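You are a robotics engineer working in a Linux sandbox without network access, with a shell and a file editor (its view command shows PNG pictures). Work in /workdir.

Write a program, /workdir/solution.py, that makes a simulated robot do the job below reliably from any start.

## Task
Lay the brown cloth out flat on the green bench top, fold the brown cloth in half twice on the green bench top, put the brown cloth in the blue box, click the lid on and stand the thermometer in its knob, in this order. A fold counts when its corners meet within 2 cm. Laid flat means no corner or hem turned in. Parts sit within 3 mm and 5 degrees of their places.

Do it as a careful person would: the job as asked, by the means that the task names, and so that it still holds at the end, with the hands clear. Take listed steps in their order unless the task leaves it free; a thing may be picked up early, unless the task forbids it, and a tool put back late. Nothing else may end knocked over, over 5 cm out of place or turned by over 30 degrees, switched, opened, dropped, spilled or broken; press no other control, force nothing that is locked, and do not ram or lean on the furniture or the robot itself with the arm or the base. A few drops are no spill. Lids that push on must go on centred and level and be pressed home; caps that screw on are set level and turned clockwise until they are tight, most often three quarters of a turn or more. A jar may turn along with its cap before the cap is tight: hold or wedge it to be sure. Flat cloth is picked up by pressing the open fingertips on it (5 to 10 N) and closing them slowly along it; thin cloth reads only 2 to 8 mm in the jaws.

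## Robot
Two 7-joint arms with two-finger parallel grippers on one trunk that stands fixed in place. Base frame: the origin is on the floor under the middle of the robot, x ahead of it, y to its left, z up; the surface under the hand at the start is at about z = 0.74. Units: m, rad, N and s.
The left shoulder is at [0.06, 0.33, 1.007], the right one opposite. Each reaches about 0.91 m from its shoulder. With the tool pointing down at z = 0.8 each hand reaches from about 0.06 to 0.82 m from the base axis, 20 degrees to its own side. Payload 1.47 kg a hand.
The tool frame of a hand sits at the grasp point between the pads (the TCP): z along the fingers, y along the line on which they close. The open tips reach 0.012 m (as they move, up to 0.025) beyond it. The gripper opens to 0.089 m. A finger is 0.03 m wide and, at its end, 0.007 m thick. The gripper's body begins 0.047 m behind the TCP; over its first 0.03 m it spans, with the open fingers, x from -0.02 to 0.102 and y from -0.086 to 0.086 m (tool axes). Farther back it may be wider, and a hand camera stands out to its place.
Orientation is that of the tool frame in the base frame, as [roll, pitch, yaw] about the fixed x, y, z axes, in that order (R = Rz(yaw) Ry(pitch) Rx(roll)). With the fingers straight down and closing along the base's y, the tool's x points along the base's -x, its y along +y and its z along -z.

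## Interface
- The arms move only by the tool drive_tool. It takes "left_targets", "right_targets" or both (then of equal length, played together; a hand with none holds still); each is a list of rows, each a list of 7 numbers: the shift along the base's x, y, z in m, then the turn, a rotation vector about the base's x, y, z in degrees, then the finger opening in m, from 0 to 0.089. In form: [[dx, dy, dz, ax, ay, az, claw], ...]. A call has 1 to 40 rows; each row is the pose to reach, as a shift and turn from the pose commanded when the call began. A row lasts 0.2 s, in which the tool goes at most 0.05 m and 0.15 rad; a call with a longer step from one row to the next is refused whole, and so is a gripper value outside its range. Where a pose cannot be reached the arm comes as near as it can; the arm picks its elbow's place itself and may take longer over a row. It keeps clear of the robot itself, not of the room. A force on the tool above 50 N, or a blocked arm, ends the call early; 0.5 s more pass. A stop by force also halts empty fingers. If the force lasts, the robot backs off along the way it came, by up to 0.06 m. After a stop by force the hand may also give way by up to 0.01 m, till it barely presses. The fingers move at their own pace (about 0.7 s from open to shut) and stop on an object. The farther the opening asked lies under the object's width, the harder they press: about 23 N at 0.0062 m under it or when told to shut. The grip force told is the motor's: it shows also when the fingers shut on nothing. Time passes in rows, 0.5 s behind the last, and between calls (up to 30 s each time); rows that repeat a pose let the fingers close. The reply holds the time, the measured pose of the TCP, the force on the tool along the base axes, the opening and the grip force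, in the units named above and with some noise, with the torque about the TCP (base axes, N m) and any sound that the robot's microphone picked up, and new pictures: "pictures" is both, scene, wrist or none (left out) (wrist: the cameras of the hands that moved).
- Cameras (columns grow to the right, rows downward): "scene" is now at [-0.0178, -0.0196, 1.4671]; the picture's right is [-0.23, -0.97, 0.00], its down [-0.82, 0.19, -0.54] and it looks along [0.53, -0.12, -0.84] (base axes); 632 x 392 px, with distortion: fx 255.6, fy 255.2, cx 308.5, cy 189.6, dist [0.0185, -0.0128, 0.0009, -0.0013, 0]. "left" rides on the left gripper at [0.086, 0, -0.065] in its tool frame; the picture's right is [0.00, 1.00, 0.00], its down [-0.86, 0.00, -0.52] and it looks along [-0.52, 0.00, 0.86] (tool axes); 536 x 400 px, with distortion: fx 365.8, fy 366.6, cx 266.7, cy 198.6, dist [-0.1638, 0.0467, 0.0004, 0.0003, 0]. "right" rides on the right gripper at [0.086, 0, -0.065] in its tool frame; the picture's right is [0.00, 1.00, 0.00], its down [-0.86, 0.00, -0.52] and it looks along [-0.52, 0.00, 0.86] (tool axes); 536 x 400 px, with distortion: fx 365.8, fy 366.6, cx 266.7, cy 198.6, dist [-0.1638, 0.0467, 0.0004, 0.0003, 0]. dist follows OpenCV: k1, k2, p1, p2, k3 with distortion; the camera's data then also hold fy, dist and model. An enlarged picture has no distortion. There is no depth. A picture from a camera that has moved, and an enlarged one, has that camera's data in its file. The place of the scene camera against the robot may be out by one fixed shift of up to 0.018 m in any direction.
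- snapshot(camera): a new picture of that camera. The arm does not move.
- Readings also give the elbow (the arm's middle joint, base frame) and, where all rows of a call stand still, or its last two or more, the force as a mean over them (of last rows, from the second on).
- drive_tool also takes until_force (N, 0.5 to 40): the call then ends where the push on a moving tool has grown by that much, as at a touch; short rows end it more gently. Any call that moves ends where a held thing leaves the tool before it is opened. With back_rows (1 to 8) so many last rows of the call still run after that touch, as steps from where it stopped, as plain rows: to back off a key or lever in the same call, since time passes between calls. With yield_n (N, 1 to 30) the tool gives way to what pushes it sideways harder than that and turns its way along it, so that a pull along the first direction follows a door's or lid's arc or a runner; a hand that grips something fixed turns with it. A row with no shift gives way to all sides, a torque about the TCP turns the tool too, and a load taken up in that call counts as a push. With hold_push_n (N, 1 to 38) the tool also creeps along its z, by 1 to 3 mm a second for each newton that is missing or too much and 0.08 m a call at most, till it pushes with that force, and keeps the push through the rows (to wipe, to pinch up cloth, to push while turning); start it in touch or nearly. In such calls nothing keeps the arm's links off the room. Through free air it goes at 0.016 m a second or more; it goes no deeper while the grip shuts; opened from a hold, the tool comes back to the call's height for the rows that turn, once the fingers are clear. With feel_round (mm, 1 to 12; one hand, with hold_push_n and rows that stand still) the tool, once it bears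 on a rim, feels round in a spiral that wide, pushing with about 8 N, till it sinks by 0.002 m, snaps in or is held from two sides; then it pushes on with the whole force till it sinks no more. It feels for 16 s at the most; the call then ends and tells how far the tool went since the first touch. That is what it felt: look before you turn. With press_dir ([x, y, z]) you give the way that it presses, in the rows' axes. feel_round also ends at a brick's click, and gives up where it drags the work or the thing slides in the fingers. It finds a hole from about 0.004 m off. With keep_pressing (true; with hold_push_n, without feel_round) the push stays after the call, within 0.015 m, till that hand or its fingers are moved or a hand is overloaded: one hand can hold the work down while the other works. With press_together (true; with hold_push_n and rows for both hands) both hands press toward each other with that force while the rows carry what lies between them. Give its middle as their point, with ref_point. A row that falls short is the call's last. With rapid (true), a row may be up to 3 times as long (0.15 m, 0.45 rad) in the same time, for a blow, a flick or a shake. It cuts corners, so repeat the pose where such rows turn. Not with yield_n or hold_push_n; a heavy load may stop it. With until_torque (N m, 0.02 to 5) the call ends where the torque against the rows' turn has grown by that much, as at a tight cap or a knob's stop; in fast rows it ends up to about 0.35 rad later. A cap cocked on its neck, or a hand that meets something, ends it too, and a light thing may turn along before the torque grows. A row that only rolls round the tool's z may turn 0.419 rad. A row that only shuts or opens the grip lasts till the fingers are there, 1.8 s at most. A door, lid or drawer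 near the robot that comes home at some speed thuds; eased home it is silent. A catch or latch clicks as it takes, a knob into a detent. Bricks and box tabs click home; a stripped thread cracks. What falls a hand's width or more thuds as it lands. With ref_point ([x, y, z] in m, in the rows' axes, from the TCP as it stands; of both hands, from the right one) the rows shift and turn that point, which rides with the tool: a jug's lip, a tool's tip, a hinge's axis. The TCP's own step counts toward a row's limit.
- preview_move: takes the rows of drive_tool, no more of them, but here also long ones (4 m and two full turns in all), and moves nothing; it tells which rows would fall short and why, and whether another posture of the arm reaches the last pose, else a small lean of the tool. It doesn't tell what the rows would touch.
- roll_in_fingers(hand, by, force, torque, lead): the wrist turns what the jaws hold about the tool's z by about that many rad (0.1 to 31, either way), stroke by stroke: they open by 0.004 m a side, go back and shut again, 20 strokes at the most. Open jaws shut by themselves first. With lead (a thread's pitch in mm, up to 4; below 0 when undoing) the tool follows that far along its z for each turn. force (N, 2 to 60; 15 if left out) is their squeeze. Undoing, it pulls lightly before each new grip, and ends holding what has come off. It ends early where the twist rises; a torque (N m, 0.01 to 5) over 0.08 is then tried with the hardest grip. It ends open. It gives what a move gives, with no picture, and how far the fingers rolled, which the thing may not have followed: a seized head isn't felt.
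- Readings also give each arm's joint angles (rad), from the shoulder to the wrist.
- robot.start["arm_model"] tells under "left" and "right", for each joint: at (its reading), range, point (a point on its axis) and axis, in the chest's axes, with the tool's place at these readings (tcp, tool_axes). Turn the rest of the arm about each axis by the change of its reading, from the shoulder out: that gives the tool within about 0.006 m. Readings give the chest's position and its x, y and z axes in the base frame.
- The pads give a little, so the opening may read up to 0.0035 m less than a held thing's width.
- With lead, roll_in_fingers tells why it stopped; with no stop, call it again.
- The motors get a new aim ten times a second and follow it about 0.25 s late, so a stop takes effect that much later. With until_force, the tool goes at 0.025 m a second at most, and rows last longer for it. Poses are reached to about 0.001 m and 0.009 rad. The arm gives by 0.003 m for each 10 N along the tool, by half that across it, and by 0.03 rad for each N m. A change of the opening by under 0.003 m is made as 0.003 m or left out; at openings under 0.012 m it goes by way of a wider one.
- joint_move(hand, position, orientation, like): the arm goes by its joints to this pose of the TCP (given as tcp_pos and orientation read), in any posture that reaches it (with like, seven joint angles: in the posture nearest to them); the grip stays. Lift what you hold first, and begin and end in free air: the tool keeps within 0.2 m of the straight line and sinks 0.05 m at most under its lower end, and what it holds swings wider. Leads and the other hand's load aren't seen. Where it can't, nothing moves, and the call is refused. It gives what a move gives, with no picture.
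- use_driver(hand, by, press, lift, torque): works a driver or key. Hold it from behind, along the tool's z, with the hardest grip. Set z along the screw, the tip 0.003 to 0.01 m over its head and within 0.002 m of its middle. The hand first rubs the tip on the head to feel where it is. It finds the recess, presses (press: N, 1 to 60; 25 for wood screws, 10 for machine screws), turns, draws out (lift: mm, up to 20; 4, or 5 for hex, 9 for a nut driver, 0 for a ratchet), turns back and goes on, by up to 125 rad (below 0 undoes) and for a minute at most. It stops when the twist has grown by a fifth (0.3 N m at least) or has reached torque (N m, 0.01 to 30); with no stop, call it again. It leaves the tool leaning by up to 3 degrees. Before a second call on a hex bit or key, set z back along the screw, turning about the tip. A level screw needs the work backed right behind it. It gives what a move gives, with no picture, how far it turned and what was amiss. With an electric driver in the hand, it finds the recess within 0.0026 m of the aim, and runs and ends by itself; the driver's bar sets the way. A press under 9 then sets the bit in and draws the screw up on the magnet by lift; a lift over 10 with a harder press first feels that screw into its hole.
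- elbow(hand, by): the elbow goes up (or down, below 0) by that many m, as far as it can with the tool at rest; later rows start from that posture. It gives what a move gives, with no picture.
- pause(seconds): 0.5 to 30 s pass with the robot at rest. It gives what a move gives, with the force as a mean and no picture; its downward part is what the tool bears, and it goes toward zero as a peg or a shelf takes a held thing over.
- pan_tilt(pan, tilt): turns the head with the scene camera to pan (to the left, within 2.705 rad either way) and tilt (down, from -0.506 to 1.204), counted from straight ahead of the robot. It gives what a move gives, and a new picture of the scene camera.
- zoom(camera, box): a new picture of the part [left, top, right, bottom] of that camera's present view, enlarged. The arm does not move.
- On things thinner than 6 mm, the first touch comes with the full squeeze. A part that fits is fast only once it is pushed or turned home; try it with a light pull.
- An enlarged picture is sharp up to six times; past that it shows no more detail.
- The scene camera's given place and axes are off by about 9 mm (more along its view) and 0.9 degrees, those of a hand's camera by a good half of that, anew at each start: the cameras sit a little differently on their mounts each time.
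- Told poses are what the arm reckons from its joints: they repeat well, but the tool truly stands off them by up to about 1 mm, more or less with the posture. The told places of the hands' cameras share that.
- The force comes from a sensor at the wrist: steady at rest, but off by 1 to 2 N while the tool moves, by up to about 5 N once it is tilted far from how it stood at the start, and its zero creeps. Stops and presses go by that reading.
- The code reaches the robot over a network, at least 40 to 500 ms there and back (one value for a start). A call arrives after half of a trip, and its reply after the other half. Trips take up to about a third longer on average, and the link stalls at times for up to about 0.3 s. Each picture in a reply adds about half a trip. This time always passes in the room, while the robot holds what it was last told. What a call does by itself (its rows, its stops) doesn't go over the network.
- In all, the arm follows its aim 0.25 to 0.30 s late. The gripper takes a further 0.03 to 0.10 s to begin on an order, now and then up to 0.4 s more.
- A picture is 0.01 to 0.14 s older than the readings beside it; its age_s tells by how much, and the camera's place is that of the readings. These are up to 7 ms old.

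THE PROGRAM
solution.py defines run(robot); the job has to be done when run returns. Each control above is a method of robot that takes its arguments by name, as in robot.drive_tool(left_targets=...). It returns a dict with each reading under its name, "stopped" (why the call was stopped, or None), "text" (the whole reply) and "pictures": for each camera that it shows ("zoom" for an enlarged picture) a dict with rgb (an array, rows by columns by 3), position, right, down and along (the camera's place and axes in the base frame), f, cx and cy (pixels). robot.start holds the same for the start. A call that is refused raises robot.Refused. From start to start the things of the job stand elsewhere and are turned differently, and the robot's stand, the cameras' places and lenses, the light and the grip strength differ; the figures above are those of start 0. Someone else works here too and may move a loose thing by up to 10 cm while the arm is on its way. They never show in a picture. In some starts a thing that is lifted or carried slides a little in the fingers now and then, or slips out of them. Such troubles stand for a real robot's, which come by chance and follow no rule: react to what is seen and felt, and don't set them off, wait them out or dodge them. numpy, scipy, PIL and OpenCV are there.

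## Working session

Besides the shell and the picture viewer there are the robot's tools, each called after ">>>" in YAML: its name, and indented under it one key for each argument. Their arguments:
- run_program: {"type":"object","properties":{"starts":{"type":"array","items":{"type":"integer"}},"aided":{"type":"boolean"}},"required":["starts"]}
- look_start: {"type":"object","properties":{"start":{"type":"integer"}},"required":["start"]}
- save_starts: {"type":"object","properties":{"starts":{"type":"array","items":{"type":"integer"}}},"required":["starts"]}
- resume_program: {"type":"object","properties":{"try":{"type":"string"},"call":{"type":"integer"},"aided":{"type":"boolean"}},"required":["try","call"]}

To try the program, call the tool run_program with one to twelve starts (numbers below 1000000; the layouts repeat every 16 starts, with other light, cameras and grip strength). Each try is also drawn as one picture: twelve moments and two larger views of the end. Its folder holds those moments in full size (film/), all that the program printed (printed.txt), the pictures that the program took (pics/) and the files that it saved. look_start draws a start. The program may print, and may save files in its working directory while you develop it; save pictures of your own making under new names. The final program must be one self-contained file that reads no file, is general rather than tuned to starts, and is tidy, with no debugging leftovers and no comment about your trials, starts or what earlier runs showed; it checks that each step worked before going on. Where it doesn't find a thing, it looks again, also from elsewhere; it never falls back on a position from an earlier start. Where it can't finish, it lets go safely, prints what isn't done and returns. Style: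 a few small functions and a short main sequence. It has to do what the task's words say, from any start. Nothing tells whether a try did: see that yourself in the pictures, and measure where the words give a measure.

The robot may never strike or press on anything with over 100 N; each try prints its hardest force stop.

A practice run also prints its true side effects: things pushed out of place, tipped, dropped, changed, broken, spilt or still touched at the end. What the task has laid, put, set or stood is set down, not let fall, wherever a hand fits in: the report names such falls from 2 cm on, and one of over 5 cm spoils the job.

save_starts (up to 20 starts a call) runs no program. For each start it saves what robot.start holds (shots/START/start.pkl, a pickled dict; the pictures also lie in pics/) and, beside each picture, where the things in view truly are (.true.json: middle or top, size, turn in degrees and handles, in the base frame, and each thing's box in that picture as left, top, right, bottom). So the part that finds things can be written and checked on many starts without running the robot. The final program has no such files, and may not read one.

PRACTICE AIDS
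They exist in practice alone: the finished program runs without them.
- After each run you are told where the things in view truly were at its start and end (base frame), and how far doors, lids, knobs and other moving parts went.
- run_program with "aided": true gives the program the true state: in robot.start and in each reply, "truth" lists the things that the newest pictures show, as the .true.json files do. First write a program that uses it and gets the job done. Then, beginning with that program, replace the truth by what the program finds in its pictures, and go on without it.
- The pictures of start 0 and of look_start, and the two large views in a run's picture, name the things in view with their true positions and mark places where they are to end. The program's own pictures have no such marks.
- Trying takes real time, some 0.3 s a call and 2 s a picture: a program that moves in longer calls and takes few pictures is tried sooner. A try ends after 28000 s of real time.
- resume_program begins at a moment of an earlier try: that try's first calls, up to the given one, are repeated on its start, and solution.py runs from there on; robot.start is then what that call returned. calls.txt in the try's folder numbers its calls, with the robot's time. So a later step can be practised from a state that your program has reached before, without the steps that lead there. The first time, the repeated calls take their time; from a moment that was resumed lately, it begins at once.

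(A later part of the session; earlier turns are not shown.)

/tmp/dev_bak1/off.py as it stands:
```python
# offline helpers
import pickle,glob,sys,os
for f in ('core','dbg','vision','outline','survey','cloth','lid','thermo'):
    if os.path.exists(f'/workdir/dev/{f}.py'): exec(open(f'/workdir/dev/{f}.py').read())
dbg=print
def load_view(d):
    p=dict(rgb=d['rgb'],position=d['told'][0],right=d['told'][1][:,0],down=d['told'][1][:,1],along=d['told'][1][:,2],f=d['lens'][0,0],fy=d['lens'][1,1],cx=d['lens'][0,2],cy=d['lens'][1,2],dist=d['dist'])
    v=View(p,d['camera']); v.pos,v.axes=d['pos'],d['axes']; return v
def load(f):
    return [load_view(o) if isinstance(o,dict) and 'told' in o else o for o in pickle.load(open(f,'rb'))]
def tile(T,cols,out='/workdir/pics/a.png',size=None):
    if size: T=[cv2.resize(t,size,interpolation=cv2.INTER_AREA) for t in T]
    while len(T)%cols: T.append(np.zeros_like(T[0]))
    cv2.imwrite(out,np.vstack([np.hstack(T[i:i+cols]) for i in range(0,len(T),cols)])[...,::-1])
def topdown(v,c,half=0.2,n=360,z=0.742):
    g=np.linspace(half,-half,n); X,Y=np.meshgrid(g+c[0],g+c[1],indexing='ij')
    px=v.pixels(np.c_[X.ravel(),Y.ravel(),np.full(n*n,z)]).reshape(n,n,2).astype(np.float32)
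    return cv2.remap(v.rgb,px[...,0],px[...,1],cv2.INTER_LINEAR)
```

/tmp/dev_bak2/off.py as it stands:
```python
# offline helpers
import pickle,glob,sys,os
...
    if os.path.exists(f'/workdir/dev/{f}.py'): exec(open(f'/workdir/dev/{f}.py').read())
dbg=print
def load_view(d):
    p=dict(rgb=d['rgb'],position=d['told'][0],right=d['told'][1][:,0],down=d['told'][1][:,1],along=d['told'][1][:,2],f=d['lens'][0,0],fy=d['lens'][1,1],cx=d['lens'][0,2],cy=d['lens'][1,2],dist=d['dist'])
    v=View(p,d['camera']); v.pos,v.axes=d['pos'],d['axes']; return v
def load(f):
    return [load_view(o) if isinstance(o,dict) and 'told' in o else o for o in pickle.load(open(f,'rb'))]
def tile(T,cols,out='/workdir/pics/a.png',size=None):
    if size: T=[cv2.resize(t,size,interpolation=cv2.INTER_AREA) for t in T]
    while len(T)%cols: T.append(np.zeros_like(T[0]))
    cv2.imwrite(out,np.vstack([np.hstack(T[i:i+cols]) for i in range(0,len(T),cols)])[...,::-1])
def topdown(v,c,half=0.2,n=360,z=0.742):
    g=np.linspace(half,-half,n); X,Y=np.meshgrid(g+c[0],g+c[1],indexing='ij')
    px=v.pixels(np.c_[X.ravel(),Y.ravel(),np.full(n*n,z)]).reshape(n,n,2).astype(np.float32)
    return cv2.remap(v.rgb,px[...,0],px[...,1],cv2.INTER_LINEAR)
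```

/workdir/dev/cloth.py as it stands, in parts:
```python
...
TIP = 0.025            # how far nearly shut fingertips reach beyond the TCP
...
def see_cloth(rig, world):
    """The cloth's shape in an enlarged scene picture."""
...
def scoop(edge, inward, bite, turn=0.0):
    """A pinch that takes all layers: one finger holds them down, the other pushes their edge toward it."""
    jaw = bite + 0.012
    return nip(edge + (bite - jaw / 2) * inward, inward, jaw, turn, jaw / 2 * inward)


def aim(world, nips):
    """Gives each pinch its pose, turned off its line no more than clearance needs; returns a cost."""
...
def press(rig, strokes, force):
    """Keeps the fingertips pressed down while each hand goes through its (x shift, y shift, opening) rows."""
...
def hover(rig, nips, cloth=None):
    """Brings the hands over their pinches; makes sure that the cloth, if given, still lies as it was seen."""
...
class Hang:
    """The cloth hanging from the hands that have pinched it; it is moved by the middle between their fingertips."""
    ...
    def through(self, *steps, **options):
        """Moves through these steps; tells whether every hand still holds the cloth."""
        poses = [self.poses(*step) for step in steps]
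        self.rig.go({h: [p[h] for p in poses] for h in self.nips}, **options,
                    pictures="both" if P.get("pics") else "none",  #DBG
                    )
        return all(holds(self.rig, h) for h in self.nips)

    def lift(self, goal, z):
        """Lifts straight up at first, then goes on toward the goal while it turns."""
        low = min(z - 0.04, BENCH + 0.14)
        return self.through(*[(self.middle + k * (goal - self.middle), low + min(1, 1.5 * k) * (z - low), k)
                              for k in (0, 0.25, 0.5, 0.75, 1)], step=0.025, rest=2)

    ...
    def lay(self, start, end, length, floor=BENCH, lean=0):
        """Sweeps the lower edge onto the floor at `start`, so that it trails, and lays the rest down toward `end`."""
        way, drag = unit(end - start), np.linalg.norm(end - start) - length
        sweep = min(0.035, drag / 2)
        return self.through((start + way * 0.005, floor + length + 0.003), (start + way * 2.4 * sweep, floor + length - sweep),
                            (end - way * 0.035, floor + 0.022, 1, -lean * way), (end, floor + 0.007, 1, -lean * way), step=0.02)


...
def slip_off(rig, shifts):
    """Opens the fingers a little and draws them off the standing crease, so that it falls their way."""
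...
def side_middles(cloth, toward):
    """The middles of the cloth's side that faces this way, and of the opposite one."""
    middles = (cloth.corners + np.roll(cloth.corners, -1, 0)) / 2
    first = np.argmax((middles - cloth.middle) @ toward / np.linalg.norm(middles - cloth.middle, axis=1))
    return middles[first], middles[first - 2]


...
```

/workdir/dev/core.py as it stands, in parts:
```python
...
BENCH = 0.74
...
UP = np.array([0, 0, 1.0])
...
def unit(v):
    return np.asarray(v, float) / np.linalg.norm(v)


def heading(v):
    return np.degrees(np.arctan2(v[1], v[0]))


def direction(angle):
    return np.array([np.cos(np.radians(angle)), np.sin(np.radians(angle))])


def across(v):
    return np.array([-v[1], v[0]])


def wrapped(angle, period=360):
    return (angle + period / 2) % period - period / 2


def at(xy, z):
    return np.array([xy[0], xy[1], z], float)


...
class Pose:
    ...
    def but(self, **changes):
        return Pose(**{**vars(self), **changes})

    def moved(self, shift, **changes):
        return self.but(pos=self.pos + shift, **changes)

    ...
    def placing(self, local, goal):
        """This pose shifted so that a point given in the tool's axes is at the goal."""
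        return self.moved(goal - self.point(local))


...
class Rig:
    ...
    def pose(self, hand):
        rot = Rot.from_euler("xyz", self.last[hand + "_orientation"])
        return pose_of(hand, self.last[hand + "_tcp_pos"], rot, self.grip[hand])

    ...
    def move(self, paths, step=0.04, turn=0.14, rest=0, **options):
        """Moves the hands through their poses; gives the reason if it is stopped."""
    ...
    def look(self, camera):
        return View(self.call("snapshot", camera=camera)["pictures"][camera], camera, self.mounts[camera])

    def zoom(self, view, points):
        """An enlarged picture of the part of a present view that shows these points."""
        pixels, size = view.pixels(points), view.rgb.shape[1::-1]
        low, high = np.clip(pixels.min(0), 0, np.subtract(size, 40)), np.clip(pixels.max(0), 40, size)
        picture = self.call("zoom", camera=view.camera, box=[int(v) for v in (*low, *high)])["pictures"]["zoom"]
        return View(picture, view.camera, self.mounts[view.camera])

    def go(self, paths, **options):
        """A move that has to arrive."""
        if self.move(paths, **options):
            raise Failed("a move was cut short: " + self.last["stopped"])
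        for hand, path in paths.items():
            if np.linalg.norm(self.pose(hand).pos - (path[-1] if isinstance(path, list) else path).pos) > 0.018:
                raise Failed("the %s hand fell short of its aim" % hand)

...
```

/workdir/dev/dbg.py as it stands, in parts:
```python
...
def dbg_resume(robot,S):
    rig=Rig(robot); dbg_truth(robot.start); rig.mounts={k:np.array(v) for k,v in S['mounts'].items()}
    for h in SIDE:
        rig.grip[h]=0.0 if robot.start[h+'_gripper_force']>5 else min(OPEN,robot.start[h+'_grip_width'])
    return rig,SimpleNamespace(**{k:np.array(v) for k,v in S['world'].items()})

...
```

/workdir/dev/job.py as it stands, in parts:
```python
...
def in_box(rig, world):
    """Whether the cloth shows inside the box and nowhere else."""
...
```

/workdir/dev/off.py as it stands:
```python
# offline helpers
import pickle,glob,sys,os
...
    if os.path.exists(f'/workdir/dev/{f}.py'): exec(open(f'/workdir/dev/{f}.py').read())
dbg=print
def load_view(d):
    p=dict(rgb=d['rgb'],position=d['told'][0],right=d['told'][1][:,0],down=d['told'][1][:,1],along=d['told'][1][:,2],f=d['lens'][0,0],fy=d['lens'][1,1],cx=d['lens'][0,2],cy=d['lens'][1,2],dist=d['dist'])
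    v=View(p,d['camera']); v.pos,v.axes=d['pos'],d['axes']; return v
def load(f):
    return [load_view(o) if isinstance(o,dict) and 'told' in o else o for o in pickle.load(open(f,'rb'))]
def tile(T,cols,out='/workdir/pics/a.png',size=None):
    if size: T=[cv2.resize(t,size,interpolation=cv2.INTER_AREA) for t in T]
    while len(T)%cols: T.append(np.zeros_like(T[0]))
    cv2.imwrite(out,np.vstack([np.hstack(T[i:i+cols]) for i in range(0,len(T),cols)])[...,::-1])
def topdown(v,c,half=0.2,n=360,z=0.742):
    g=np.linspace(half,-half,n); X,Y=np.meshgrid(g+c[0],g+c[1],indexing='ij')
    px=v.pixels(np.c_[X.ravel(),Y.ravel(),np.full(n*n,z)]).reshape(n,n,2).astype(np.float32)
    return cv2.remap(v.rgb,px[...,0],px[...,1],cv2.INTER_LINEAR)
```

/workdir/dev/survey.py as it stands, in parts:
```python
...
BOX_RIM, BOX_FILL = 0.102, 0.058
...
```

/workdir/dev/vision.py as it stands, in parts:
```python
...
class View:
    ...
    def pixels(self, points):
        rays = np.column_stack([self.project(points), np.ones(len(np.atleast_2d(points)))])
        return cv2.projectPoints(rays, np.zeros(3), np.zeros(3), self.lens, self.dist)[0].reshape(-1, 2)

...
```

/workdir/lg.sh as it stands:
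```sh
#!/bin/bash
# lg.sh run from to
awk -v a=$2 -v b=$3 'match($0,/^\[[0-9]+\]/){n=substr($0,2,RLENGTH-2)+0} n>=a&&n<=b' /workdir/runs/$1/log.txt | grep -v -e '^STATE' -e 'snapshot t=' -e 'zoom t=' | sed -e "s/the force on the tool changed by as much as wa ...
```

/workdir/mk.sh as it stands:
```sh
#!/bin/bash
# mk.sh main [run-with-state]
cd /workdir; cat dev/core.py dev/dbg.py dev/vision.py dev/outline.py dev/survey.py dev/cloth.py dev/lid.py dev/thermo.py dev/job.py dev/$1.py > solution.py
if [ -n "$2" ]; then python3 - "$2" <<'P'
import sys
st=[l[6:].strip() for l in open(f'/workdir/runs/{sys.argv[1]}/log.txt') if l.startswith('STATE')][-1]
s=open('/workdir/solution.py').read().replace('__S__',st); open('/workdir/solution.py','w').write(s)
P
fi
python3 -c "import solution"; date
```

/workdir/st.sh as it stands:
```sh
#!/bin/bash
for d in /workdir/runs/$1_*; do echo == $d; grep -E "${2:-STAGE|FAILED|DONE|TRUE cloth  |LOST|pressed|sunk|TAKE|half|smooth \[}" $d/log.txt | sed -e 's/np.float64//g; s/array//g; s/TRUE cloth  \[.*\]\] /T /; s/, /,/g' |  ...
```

```bash
cd /workdir && for d in runs/022_start2 runs/025_start11 runs/025_start5 runs/025_start8; do echo == $d; grep -E "TRUE cloth  |STAGE|SEEN" $d/log.txt | grep -B2 -E "STAGE [012]" | sed -e 's/np.float64//g; s/array//g; s/, /,/g' | cut -c1-230; ls $d | head -30 | tr '\n' ' '; done; cat tops.py
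```

```text
== runs/022_start2
   TRUE cloth  [[0.389,0.238,0.741],[0.71,0.231,0.741],[0.708,-0.09,0.742],[0.389,-0.084,0.743]] 0.98 0.748 d [321,321,319,322,457,449]
   SEEN sides [0.3285 0.3203 0.3237 0.3228] blunt [0.0036 0.0043 0.0047 0.0009] ragged 0.0041 area 1.023
STAGE 0 real 470
   TRUE cloth  [[0.73,0.089,0.741],[0.723,0.082,0.742],[0.444,-0.079,0.743],[0.448,-0.076,0.741]] 0.51 0.752 d [9,322,5,326,331,317]
   SEEN sides [0.1614 0.3278 0.1578 0.3292] blunt [0.0017 0.0034 0.0047 0.003 ] ragged 0.0062 area 0.515
STAGE 1 real 577
   TRUE cloth  [[0.645,0.003,0.745],[0.637,0.001,0.746],[0.631,0.001,0.741],[0.643,0.007,0.743]] 0.26 0.759 d [8,7,13,4,14,9]
   SEEN sides [0.1622 0.1646 0.1635 0.1637] blunt [0.0021 0.0033 0.0009 0.001 ] ragged 0.0093 area 0.263
STAGE 2 real 766
001_th.pkl 002_th.pkl 003_cloth.pkl 004_cloth.pkl 005_cloth.pkl 006_cloth.pkl 007_cloth.pkl 008_boxed.pkl 009_askew.pkl 010_th.pkl 011_th.pkl 012_th.pkl calls.txt film film.png log.txt pics printed.txt solution.py == runs/025_start11
   TRUE cloth  [[0.382,0.194,0.748],[0.696,0.189,0.749],[0.702,-0.131,0.742],[0.376,-0.128,0.741]] 0.99 0.749 d [314,320,326,322,456,450]
   SEEN sides [0.3327 0.3227 0.321  0.3265] blunt 0.0064 dent 0.0061 bulge 0.0043 area 1.032
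STAGE 0 real 568
   TRUE cloth  [[0.725,0.039,0.741],[0.723,0.035,0.75],[0.444,-0.13,0.743],[0.445,-0.124,0.741]] 0.51 0.752 d [10,324,6,323,327,320]
   SEEN sides [0.1622 0.3331 0.1596 0.3296] blunt 0.0041 dent 0.0029 bulge 0.0072 area 0.521
STAGE 1 real 685
001_th.pkl 002_cloth.pkl 003_cloth.pkl 004_cloth.pkl 005_cloth.pkl 006_cloth.pkl 007_cloth.pkl 008_cloth.pkl 009_cloth.pkl 010_cloth.pkl calls.txt film film.png log.txt pics printed.txt solution.py == runs/025_start5
   TRUE cloth  [[0.372,0.19,0.756],[0.69,0.189,0.741],[0.688,-0.132,0.748],[0.368,-0.123,0.751]] 0.97 0.756 d [318,321,320,313,451,448]
   SEEN sides [0.3257 0.3248 0.3228 0.3231] blunt 0.0066 dent 0.0045 bulge 0.0040 area 1.024
STAGE 0 real 551
   TRUE cloth  [[0.727,0.038,0.741],[0.723,0.032,0.746],[0.444,-0.129,0.754],[0.449,-0.125,0.743]] 0.51 0.754 d [8,322,12,322,328,315]
   SEEN sides [0.1607 0.3281 0.1591 0.333 ] blunt 0.0041 dent 0.0029 bulge 0.0068 area 0.518
STAGE 1 real 693
   TRUE cloth  [[0.643,-0.033,0.741],[0.638,-0.038,0.748],[0.634,-0.033,0.741],[0.644,-0.021,0.741]] 0.26 0.764 d [9,9,15,12,9,19]
   SEEN sides [0.1683 0.1737 0.1572 0.1611] blunt 0.0097 dent 0.0090 bulge 0.0067 area 0.265
STAGE 2 real 838
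001_th.pkl 002_cloth.pkl 003_cloth.pkl 004_cloth.pkl 005_cloth.pkl 006_cloth.pkl 007_cloth.pkl 008_boxed.pkl 009_askew.pkl 010_th.pkl 011_th.pkl 012_th.pkl 013_th.pkl calls.txt film film.png log.txt pics printed.txt solution.py == runs/025_start8
   TRUE cloth  [[0.349,0.243,0.744],[0.668,0.229,0.752],[0.663,-0.079,0.758],[0.347,-0.081,0.742]] 0.98 0.758 d [319,308,316,324,449,446]
   SEEN sides [0.3249 0.322  0.3294 0.3259] blunt 0.0054 dent 0.0053 bulge 0.0074 area 1.032
STAGE 0 real 1077
   TRUE cloth  [[0.698,0.088,0.745],[0.687,0.082,0.754],[0.418,-0.07,0.76],[0.418,-0.075,0.744]] 0.51 0.76 d [15,309,16,323,321,311]
   SEEN sides [0.1592 0.3297 0.1609 0.3333] blunt 0.0041 dent 0.0029 bulge 0.0063 area 0.519
STAGE 1 real 1174
001_cloth.pkl 002_cloth.pkl 003_cloth.pkl 004_cloth.pkl 005_cloth.pkl 006_cloth.pkl 007_cloth.pkl 008_cloth.pkl 009_cloth.pkl calls.txt film film.png log.txt pics printed.txt solution.py exec(open('/workdir/dev/off.py').read())
cols=int(sys.argv[1]); n=int(sys.argv[2]); T=[]
for d in sys.argv[3:]:
    fs=sorted(glob.glob(d+'/*_cloth.pkl')) if os.path.isdir(d) else [d]
    for f in fs:
        v,line,tr=load(f); c=(line.min(0)+line.max(0))/2; half=max(0.12,np.ptp(line,axis=0).max()/2+0.02)
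        im=topdown(v,c,half,n)
        if tr:
            for P in tr['own_corners']:
                cv2.circle(im,(int((c[1]+half-P[1])/(2*half)*n),int((c[0]+half-P[0])/(2*half)*n)),2,(255,0,0),-1)
        cv2.putText(im,f.split('/')[-2].split('_',1)[1]+' '+f.split('/')[-1][:3]+(' %.2f'%tr['lies_open'] if tr else ''),(3,14),0,0.45,(255,255,0),1); T.append(im)
tile(T,cols)
```

```bash
cd /workdir && cat dev/off.py; python3 tops.py 2 640 runs/022_start2/006_cloth.pkl runs/025_start11/006_cloth.pkl runs/025_start5/006_cloth.pkl runs/025_start8/009_cloth.pkl
```

```text
# offline helpers
import pickle,glob,sys,os
for f in ('core','dbg','vision','outline','survey','cloth','lid','thermo','job'):
    if os.path.exists(f'/workdir/dev/{f}.py'): exec(open(f'/workdir/dev/{f}.py').read())
dbg=print
def load_view(d):
    p=dict(rgb=d['rgb'],position=d['told'][0],right=d['told'][1][:,0],down=d['told'][1][:,1],along=d['told'][1][:,2],f=d['lens'][0,0],fy=d['lens'][1,1],cx=d['lens'][0,2],cy=d['lens'][1,2],dist=d['dist'])
    v=View(p,d['camera']); v.pos,v.axes=d['pos'],d['axes']; return v
def load(f):
    return [load_view(o) if isinstance(o,dict) and 'told' in o else o for o in pickle.load(open(f,'rb'))]
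def tile(T,cols,out='/workdir/pics/a.png',size=None):
    if size: T=[cv2.resize(t,size,interpolation=cv2.INTER_AREA) for t in T]
    while len(T)%cols: T.append(np.zeros_like(T[0]))
    cv2.imwrite(out,np.vstack([np.hstack(T[i:i+cols]) for i in range(0,len(T),cols)])[...,::-1])
def topdown(v,c,half=0.2,n=360,z=0.742):
    g=np.linspace(half,-half,n); X,Y=np.meshgrid(g+c[0],g+c[1],indexing='ij')
    px=v.pixels(np.c_[X.ravel(),Y.ravel(),np.full(n*n,z)]).reshape(n,n,2).astype(np.float32)
    return cv2.remap(v.rgb,px[...,0],px[...,1],cv2.INTER_LINEAR)
```

View /workdir/pics/a.png

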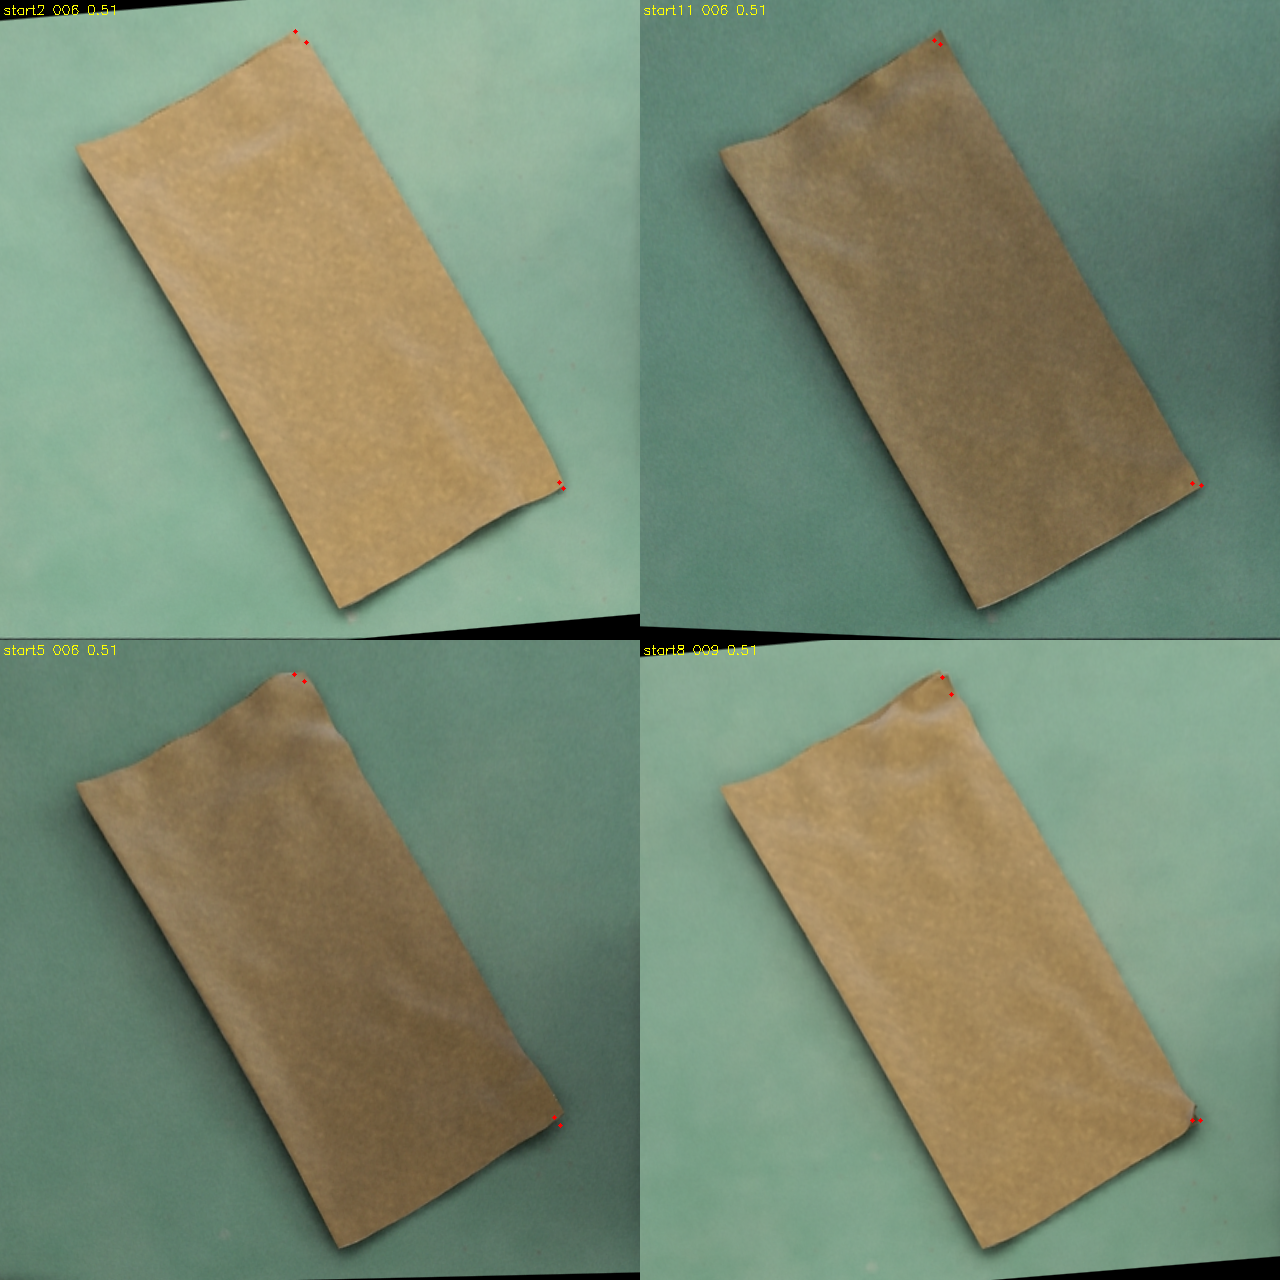

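```bash
cd /workdir && cat > /tmp/boxed.py <<'E'
exec(open('/workdir/dev/off.py').read())
T=[]
for f in sys.argv[2:]:
    v,box,tr=load(f); im=cv2.resize(v.rgb,None,fx=1,fy=1).copy()
    for k,P in enumerate(tr['own_corners']):
        p=v.pixels([P])[0].astype(int); cv2.circle(im,tuple(int(x) for x in p),2,(255,0,0),-1); cv2.putText(im,str(k),(int(p[0])+3,int(p[1])),0,0.4,(255,255,0),1)
    k=np.array(tr['own_corners']); d=max(np.linalg.norm(a-b) for a in k for b in k)
    im=cv2.resize(im,(520,460)); cv2.putText(im,f.split('/')[-2]+' %.0f mm top %.3f'%(d*1000,tr['top_z']),(3,14),0,0.5,(255,255,0),1); T.append(im)
tile(T,int(sys.argv[1]))
E
ls runs/*/*boxed*; python3 /tmp/boxed.py 2 runs/*/*boxed*; for r in 022_start2 025_start5; do grep -E "box_cloth|<lift|<lay|TRUE" runs/$r/log.txt | awk '/box_cloth/{f=1} f' | sed -e 's/np.float64//g; s/array//g; s/, /,/g' | cut -c1-200; done
```

```text
runs/022_start2/008_boxed.pkl
runs/025_start5/008_boxed.pkl
[137] go<hover<box_cloth  t=275.1 | r [0.4888,0.0822,0.806] y-90 l[5,0] F[-0.2,0.5,-0.2] w0.036
[138] look<hover<box_cloth snapshot t=275.1 taken
   TRUE cloth hover  0.26 0.759 d [8,7,13,4,14,9]
[139] go<pinch<box_cloth  t=276.7 | r [0.4901,0.0824,0.7723] y-90 l[6,0] F[-0.3,0.5,0.4] w0.036
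[140] press<pinch<box_cloth  t=278.7 | r [0.4897,0.0826,0.7674] y-90 l[6,0] F[-2.9,-2.4,7.4] w0.0364
[141] press<pinch<box_cloth  t=282.3 | r [0.5082,0.0852,0.7701] y-90 l[7,1] F[-2.2,0.8,8.7] w0.0068
[142] pinch<box_cloth<pack_cloth  t=284.1 | r [0.5075,0.0821,0.7832] y-90 l[6,0] F[0.0,0.4,0.1] w0.004
[143] go<through<lift  t=290.3 | r [0.5724,-0.2464,1.0605] y0 l[0,0] F[-0.1,0.4,0.1] w0.004
[144] go<through<box_cloth  t=292.5 | r [0.5717,-0.1865,0.9916] y0 l[0,0] F[0.2,0.6,-0.1] w0.004
[145] go<through<lay  t=295.8 | r [0.573,-0.3508,0.8357] y0 l[0,0] F[0.3,0.6,2.3] w0.004
[146] go<slip_off<box_cloth  t=297.2 | r [0.5727,-0.3512,0.8348] y-0 l[0,0] F[-0.1,0.4,0.6] w0.018
[147] go<slip_off<box_cloth  t=299.0 | r [0.5727,-0.3597,0.896] y-0 l[1,0] F[0.0,0.3,-0.2] w0.018
   TRUE cloth  [[0.645,-0.211,0.803],[0.642,-0.213,0.804],[0.642,-0.226,0.799],[0.647,-0.224,0.801]] 0.25 0.817 d [3,13,5,13,15,12]
[145] go<hover<box_cloth  t=293.6 | r [0.4869,0.0315,0.8062] y-84 l[6,1] F[0.1,-0.2,-0.3] w0.0359
[146] look<hover<box_cloth snapshot t=293.6 taken
   TRUE cloth hover  0.26 0.764 d [9,9,15,12,9,19]
[147] go<pinch<box_cloth  t=295.2 | r [0.4858,0.0303,0.7717] y-84 l[6,1] F[-0.2,0.0,0.3] w0.0359
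[148] press<pinch<box_cloth  t=297.3 | r [0.486,0.0305,0.7667] y-84 l[6,1] F[-1.8,-2.0,7.5] w0.0364
[149] press<pinch<box_cloth  t=300.6 | r [0.5048,0.0347,0.7676] y-84 l[6,1] F[-1.0,0.9,5.9] w0.0023
[150] pinch<box_cloth<pack_cloth  t=301.9 | r [0.5039,0.0323,0.783] y-84 l[6,1] F[0.2,-0.1,-0.1] w0.0023
[151] go<through<lift  t=307.6 | r [0.4704,-0.2964,1.0598] y-0 l[0,0] F[-0.1,-0.1,-0.5] w0.0023
[152] go<through<box_cloth  t=309.9 | r [0.4705,-0.2363,0.9911] y1 l[0,0] F[-0.1,-0.4,-0.1] w0.0023
[153] go<through<lay  t=313.1 | r [0.4703,-0.4012,0.8345] y0 l[0,0] F[-0.5,0.6,0.6] w0.0023
[154] go<slip_off<box_cloth  t=314.6 | r [0.4702,-0.4017,0.8345] y0 l[0,0] F[-0.1,0.1,-0.1] w0.0185
[155] go<slip_off<box_cloth  t=316.5 | r [0.4708,-0.4089,0.8942] y0 l[0,0] F[-0.1,0.0,-0.3] w0.0185
   TRUE cloth  [[0.553,-0.265,0.799],[0.532,-0.266,0.813],[0.56,-0.285,0.799],[0.548,-0.261,0.8]] 0.25 0.85 d [25,36,26,6,21,21]
```

View /workdir/pics/a.png

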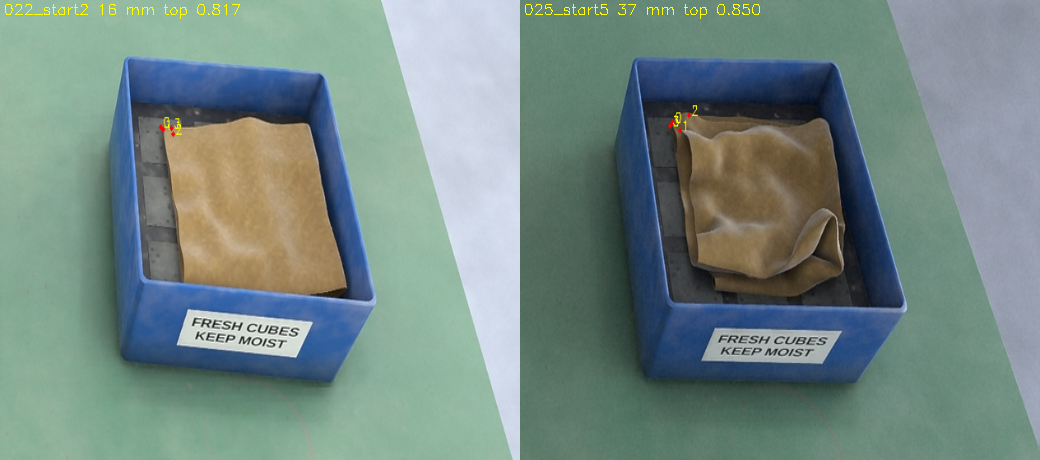

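```bash
cd /workdir && grep -n -B6 -A3 "STAGE 2" runs/025_start5/log.txt | cut -c1-120; sed -n 136,146p runs/025_start5/calls.txt | cut -c1-150; cat dev/e11.py; grep -n -B6 "STAGE 0" runs/025_start11/log.txt | cut -c1-120
```

```text
199-[139] reset_posture<park<pack_cloth joint_move t=284.2 | l [0.3503, 0.4397, 1.0999] y90 l[0, 0] F[0.2, -0.3, 0.1] w0
200-[140] reset_posture<park<pack_cloth joint_move t=288.6 | r [0.3496, -0.44, 1.1005] y-90 l[0, 0] F[0.1, -0.3, 0.0] w0
201-[141] look<see_cloth<pack_cloth snapshot t=288.6 taken
202-[142] zoom<see_cloth<pack_cloth zoom t=288.6 7.94 times
203-   TRUE cloth  [[0.643, -0.033, 0.741], [0.638, -0.038, 0.748], [0.634, -0.033, 0.741], [0.644, -0.021, 0.741]] 0.26
204-   SEEN sides [0.1683 0.1737 0.1572 0.1611] blunt 0.0097 dent 0.0090 bulge 0.0067 area 0.265
205:STAGE 2 real 838
206-STATE {'world': {'bench': [[0.2468957006931305, 0.5973134636878967], [0.25117185711860657, -0.5990198254585266], [0.
207-[143] look<search<locate snapshot t=288.6 taken
208-[144] zoom<find<search zoom t=288.6 3.39 times
136 275.9 s drive_tool
137 282.3 s drive_tool
138 284.2 s joint_move
139 288.6 s joint_move
140 288.7 s snapshot
141 288.9 s zoom
142 289.1 s snapshot
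143 289.4 s zoom
144 293.6 s drive_tool
145 293.7 s snapshot
146 295.2 s drive_tool


P=dict(tilt=12,inset=0.001,bite4=0.024,tilt4=6,along=0.0,pics=True,clean=19,doubt=13,drag=0.10)
def run(robot):
    rig,world=dbg_resume(robot,__S__)
    cloth=see_cloth(rig,world)
    box_cloth(rig,world,cloth); rig.move({'right':rig.pose('right').but(pos=[0.45,-0.5,1.0])},step=0.048)
    cloth=see_cloth(rig,world)
    print('real',_time.time()-_T0)
159-[113] go<smooth_out<spread_once  t=214.3 | l [0.6744, 0.1756, 0.8251] y50 l[0, 0] F[0.1, -0.2, 0.2] w0.0356 | r [0.6
160-[114] park<pack_cloth<persist  t=218.6 | l [0.3506, 0.4401, 1.0998] y90 l[0, 0] F[0.0, -0.2, 0.1] w0.0888 q[0.6, -0.
161-[115] look<see_cloth<pack_cloth snapshot t=218.6 taken
162-[116] zoom<see_cloth<pack_cloth zoom t=218.6 4.53 times
163-   TRUE cloth  [[0.382, 0.194, 0.748], [0.696, 0.189, 0.749], [0.702, -0.131, 0.742], [0.376, -0.128, 0.741]] 0.99 0
164-   SEEN sides [0.3327 0.3227 0.321  0.3265] blunt 0.0064 dent 0.0061 bulge 0.0043 area 1.032
165:STAGE 0 real 568
```

```bash
cd /workdir && cat > dev/e13.py <<'E'


P=dict(tilt=12,inset=0.001,pics=False,bite=0.036,tilt4=6,along=0.0,force=8,roll=0)
def run(robot):
    rig,world=dbg_resume(robot,__S__)
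    cloth=see_cloth(rig,world)
    crease, hems = side_middles(cloth, [-1, 0])
    inward, way = unit(hems - crease), direction(wrapped(world.box[2], 90) - 90)
    crease = crease + P["along"] * across(inward)
    nips = {"right": scoop(crease, inward, P["bite"], wrapped(heading(-way) - heading(inward)))}
    aim(world, nips)
    n = nips["right"]
    n.pose = n.pose.but(lean=P["tilt4"] * inward).placing([0, 0, TIP], at(n.point, BENCH + n.jaw / 2 * np.radians(P["tilt4"])))
    hover(rig, nips)
    rig.go({'right':[n.pose.moved(dz*UP) for dz in (0.025,0.005)]},step=0.012)
    P['pics']=True
    press(rig,{'right':[(0,0,n.jaw)]*7},P['force'])
    for a in range(4):
        press(rig,{'right':[(*(n.slide*k/12),n.jaw*(1-(3*a+k)/12)) for k in (1,2,3)]},P['force'])
    rig.move({'right':rig.pose('right').moved(0.02*UP)},step=0.012,rest=1,pictures='wrist')
    hang, middle, floor = Hang(rig, nips), world.box[:2] + P["along"] * across(-way), BENCH + BOX_FILL
    length = 0.165 - P["bite"] / 2
    P['pics']=False
    hang.lift(middle - way * 0.03, BENCH + BOX_RIM + length + 0.04)
    rig.zoom(rig.look('scene'),[at(middle+[dx,dy],z) for dx in (-0.1,0.1) for dy in (-0.1,0.1) for z in (0.82,1.05)])
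    hang.through((middle - way * 0.03, floor + length + 0.02), (middle - way * 0.09, floor + length + 0.015), step=0.02)
    hang.lay(middle - way * 0.09, middle + way * (length - 0.078), length, floor + 0.004)
    slip_off(rig, {"right": 0.008 * way})
    rig.move({'right':rig.pose('right').but(pos=[0.35,-0.5,1.05])},step=0.048)
    in_box(rig,world)
E
./mk.sh e13 025_start5
```

```text
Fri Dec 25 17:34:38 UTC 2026
```

>>> resume_program:
  try: "025_start5"
  call: 139
  aided: true

```text
start 5: the program ran to its end; ended at 320 s after 20 calls; force stops 0; side effects: none; picture: runs/026_start5/film.png
truly, at the start (base frame, m): brown cloth middle [0.443, -0.038, 0.755], its own corners [[0.5, 0.003, 0.741], [0.547, -0.057, 0.749], [0.336, -0.086, 0.741], [0.395, 0.085, 0.742]], 30% lying open; green bench top top [0.6, 0.0, 0.74], turned -90.0 degrees; blue box top [0.47, -0.325, 0.798], turned -90.0 degrees; thermometer middle [0.325, 0.114, 0.76], turned 130.0 degrees; white lid middle [0.54, 0.387, 0.76], turned 111.0 degrees; thermometer stand middle [0.309, 0.218, 0.758], turned -95.0 degrees; blue box middle [0.47, -0.325, 0.791], turned -90.0 degrees
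truly, at the end (base frame, m): brown cloth middle [0.469, -0.343, 0.804], its own corners [[0.542, -0.26, 0.799], [0.547, -0.27, 0.808], [0.544, -0.272, 0.799], [0.533, -0.256, 0.801]], 26% lying open; green bench top top [0.6, 0.0, 0.74], turned -90.0 degrees; blue box top [0.47, -0.325, 0.798], turned -90.0 degrees; thermometer middle [0.325, 0.333, 0.76], turned 49.0 degrees; white lid middle [0.541, 0.388, 0.76], turned 90.0 degrees; blue box middle [0.47, -0.325, 0.791], turned -90.0 degrees; thermometer stand middle [0.309, 0.218, 0.758], turned -95.0 degrees
```

```bash
cd /workdir; d=$(ls -d runs/* | tail -1); echo $d; ./lg.sh $(basename $d) 0 999 200; ls $d/pics; cat mont.py
```

```text
runs/026_start5
   TRUE cloth  [[0.643,-0.033,0.741],[0.638,-0.038,0.748],[0.634,-0.033,0.741],[0.644,-0.021,0.741]] 0.26 0.764 d [9,9,15,12,9,19]
   SEEN sides [0.1681 0.174  0.1571 0.1611] blunt 0.0097 dent 0.0089 bulge 0.0069 area 0.265
[4] go<hover  t=292.9 | r [0.4929,0.0321,0.8067] y-85 l[6,1] F[-0.2,0.1,0.7] w0.0481
[5] go  t=294.4 | r [0.4919,0.032,0.7719] y-84 l[6,0] F[-0.3,-0.4,0.1] w0.0476
[6] press  t=296.5 | r [0.4921,0.0317,0.7656] y-84 l[6,0] F[-1.9,-2.5,8.3] w0.0484
[7] press  t=297.8 | r [0.4957,0.0341,0.7666] y-84 l[6,1] F[-5.5,-1.4,8.9] w0.0364
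[8] press  t=299.2 | r [0.5036,0.0337,0.7669] y-84 l[6,1] F[-3.0,-0.3,6.7] w0.0237
[9] press  t=300.5 | r [0.5105,0.0348,0.7671] y-84 l[6,1] F[-2.6,-0.6,8.7] w0.012
[10] press  t=301.9 | r [0.5167,0.0355,0.7671] y-84 l[6,1] F[-2.0,0.5,7.5] w0.0075
[11]   t=303.2 | r [0.5152,0.0339,0.7822] y-84 l[6,0] F[-0.1,-0.2,0.1] w0.0075
[12] go<through<lift  t=308.9 | r [0.471,-0.2964,1.0538] y0 l[0,0] F[-0.2,0.2,-0.3] w0.0068
[15] go<through  t=311.6 | r [0.4706,-0.2364,0.9853] y0 l[0,0] F[0.2,-0.3,-0.4] w0.0068
[16] go<through<lay  t=314.9 | r [0.4707,-0.395,0.8335] y-0 l[0,0] F[-0.1,-0.5,-0.1] w0.0068
[17] go<slip_off  t=316.4 | r [0.4707,-0.3952,0.8335] y-0 l[0,0] F[-0.2,-0.3,-0.1] w0.0179
[18] go<slip_off  t=318.3 | r [0.4707,-0.4029,0.8941] y-0 l[0,0] F[0.0,-0.1,0.1] w0.0179
[19]   t=320.0 | r [0.3498,-0.5005,1.0502] y-0 l[1,0] F[-0.4,-0.1,0.0] w0.0179
   TRUE cloth  [[0.542,-0.26,0.799],[0.547,-0.27,0.808],[0.544,-0.272,0.799],[0.533,-0.256,0.801]] 0.26 0.829 d [14,9,19,10,12,21]
173_scene.json
173_scene.png
174_zoom.json
174_zoom.png
177_right.json
177_right.png
178_right.json
178_right.png
179_right.json
179_right.png
180_right.json
180_right.png
181_right.json
181_right.png
182_right.json
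182_right.png
185_scene.json
185_scene.png
186_zoom.json
186_zoom.png
192_scene.json
192_scene.png
193_zoom.json
193_zoom.png
import sys,glob
from PIL import Image, ImageDraw
def mont(files,out,cols=3,w=536):
    ims=[Image.open(f).convert('RGB') for f in files]
    ims=[i.resize((w,int(i.height*w/i.width))) for i in ims]
    h=max(i.height for i in ims)
    rows=(len(ims)+cols-1)//cols
    M=Image.new('RGB',(w*cols,h*rows))
    for k,i in enumerate(ims):
        ImageDraw.Draw(i).text((3,3),'/'.join(files[k].split('/')[-3:]).replace('/pics','').replace('.png',''),fill=(255,255,0))
        M.paste(i,((k%cols)*w,(k//cols)*h))
    M.save(out)
if __name__=='__main__':
    mont(sys.argv[4:],sys.argv[1],int(sys.argv[2]),int(sys.argv[3]))
```

```bash
cd /workdir && d=runs/026_start5/pics; python3 mont.py pics/a.png 3 480 $d/174_zoom.png $d/17[789]_right.png $d/18[012]_right.png $d/186_zoom.png $d/193_zoom.png
```

```text
(no output)
```

View /workdir/pics/a.png

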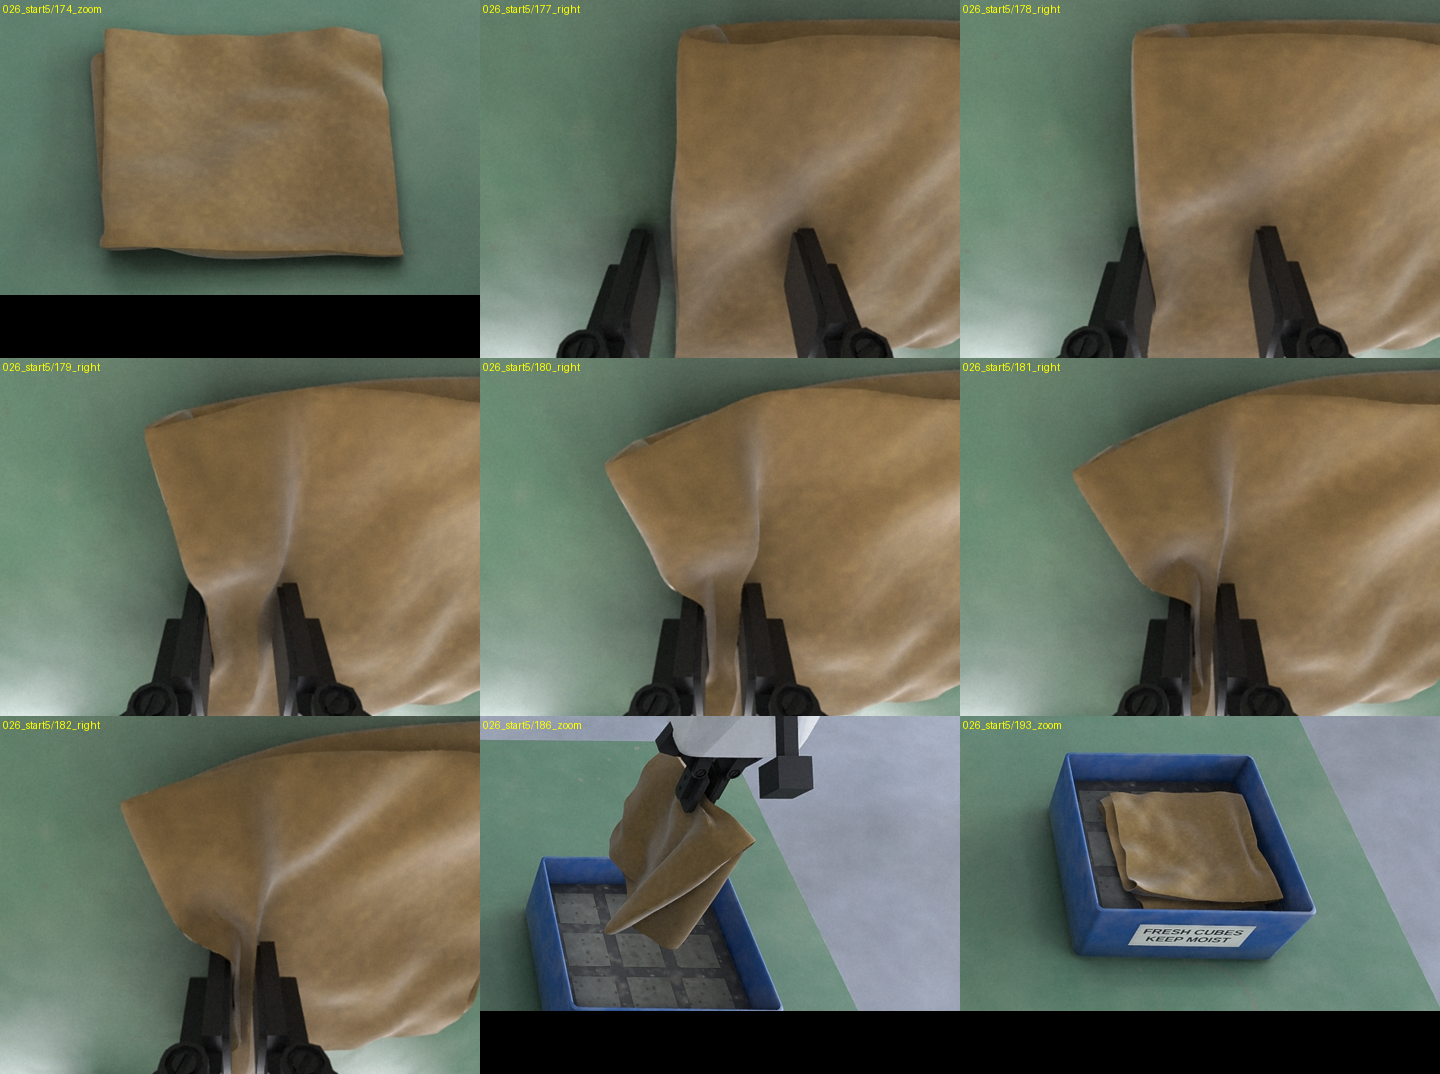

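```bash
cd /workdir && sed -i 's/bite=0.036/bite=0.046/' dev/e13.py && ./mk.sh e13 025_start5
```

```text
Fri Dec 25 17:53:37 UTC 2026
```

>>> resume_program:
  try: "025_start5"
  call: 139
  aided: true

```text
start 5: the program ran to its end; ended at 320 s after 20 calls; force stops 0; side effects: none; picture: runs/027_start5/film.png
truly, at the start (base frame, m): brown cloth middle [0.443, -0.038, 0.755], its own corners [[0.5, 0.003, 0.741], [0.547, -0.057, 0.749], [0.336, -0.086, 0.741], [0.395, 0.085, 0.742]], 30% lying open; green bench top top [0.6, 0.0, 0.74], turned -90.0 degrees; blue box top [0.47, -0.325, 0.798], turned -90.0 degrees; thermometer middle [0.325, 0.114, 0.76], turned 130.0 degrees; white lid middle [0.54, 0.387, 0.76], turned 111.0 degrees; thermometer stand middle [0.309, 0.218, 0.758], turned -95.0 degrees; blue box middle [0.47, -0.325, 0.791], turned -90.0 degrees
truly, at the end (base frame, m): brown cloth middle [0.467, -0.349, 0.806], its own corners [[0.522, -0.258, 0.799], [0.522, -0.265, 0.808], [0.551, -0.279, 0.808], [0.526, -0.259, 0.799]], 26% lying open; green bench top top [0.6, 0.0, 0.74], turned -90.0 degrees; blue box top [0.47, -0.325, 0.798], turned -90.0 degrees; thermometer middle [0.325, 0.333, 0.76], turned 49.0 degrees; white lid middle [0.541, 0.388, 0.76], turned 90.0 degrees; blue box middle [0.47, -0.325, 0.791], turned -90.0 degrees; thermometer stand middle [0.309, 0.218, 0.758], turned -95.0 degrees
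```

```bash
cd /workdir; d=$(ls -d runs/* | tail -1); echo $d; ./lg.sh $(basename $d) 6 999 200; d=$d/pics; python3 mont.py pics/a.png 3 400 $d/17[9]_right.png $d/18[012]_right.png $d/186_zoom.png $d/193_zoom.png
```

```text
runs/027_start5
[6] press  t=295.8 | r [0.4974,0.0321,0.7648] y-84 l[6,1] F[-2.3,-2.8,8.9] w0.058
[7] press  t=297.1 | r [0.5024,0.0343,0.7659] y-84 l[5,1] F[-5.3,-1.3,8.7] w0.0445
[8] press  t=298.5 | r [0.5101,0.0347,0.7666] y-84 l[6,1] F[-4.5,0.0,8.7] w0.0265
[9] press  t=299.8 | r [0.519,0.0354,0.7668] y-84 l[6,1] F[-2.4,-0.5,8.3] w0.014
[10] press  t=301.8 | r [0.5266,0.0362,0.7674] y-84 l[6,1] F[-2.3,-0.2,8.8] w0.0083
[11]   t=303.1 | r [0.5254,0.0342,0.7819] y-84 l[6,1] F[-0.1,-0.2,0.2] w0.0065
[12] go<through<lift  t=308.4 | r [0.47,-0.2959,1.0493] y-0 l[0,0] F[0.4,-0.1,-0.3] w0.006
[15] go<through  t=311.1 | r [0.4714,-0.2363,0.9798] y-0 l[0,0] F[-0.1,-0.1,-0.2] w0.006
[16] go<through<lay  t=314.2 | r [0.4709,-0.3905,0.8345] y-0 l[0,0] F[0.0,0.3,0.1] w0.006
[17] go<slip_off  t=315.7 | r [0.4698,-0.3908,0.8347] y-0 l[0,0] F[0.3,0.0,0.0] w0.0179
[18] go<slip_off  t=317.6 | r [0.4716,-0.3984,0.8945] y0 l[0,0] F[-0.2,0.0,-0.2] w0.0179
[19]   t=319.4 | r [0.3496,-0.5,1.0497] y0 l[0,0] F[0.3,-0.2,0.2] w0.0179
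   TRUE cloth  [[0.522,-0.258,0.799],[0.522,-0.265,0.808],[0.551,-0.279,0.808],[0.526,-0.259,0.799]] 0.26 0.825 d [11,32,33,4,36,11]Traceback (most recent call last):
  File "/workdir/mont.py", line 14, in <module>
    mont(sys.argv[4:],sys.argv[1],int(sys.argv[2]),int(sys.argv[3]))
    ~~~~^^^^^^^^^^^^^^^^^^^^^^^^^^^^^^^^^^^^^^^^^^^^^^^^^^^^^^^^^^^^
  File "/workdir/mont.py", line 4, in mont
    ims=[Image.open(f).convert('RGB') for f in files]
         ~~~~~~~~~~^^^
    fp = builtins.open(filename, "rb")
FileNotFoundError: [Errno 2] No such file or directory: 'runs/027_start5/pics/186_zoom.png'
```

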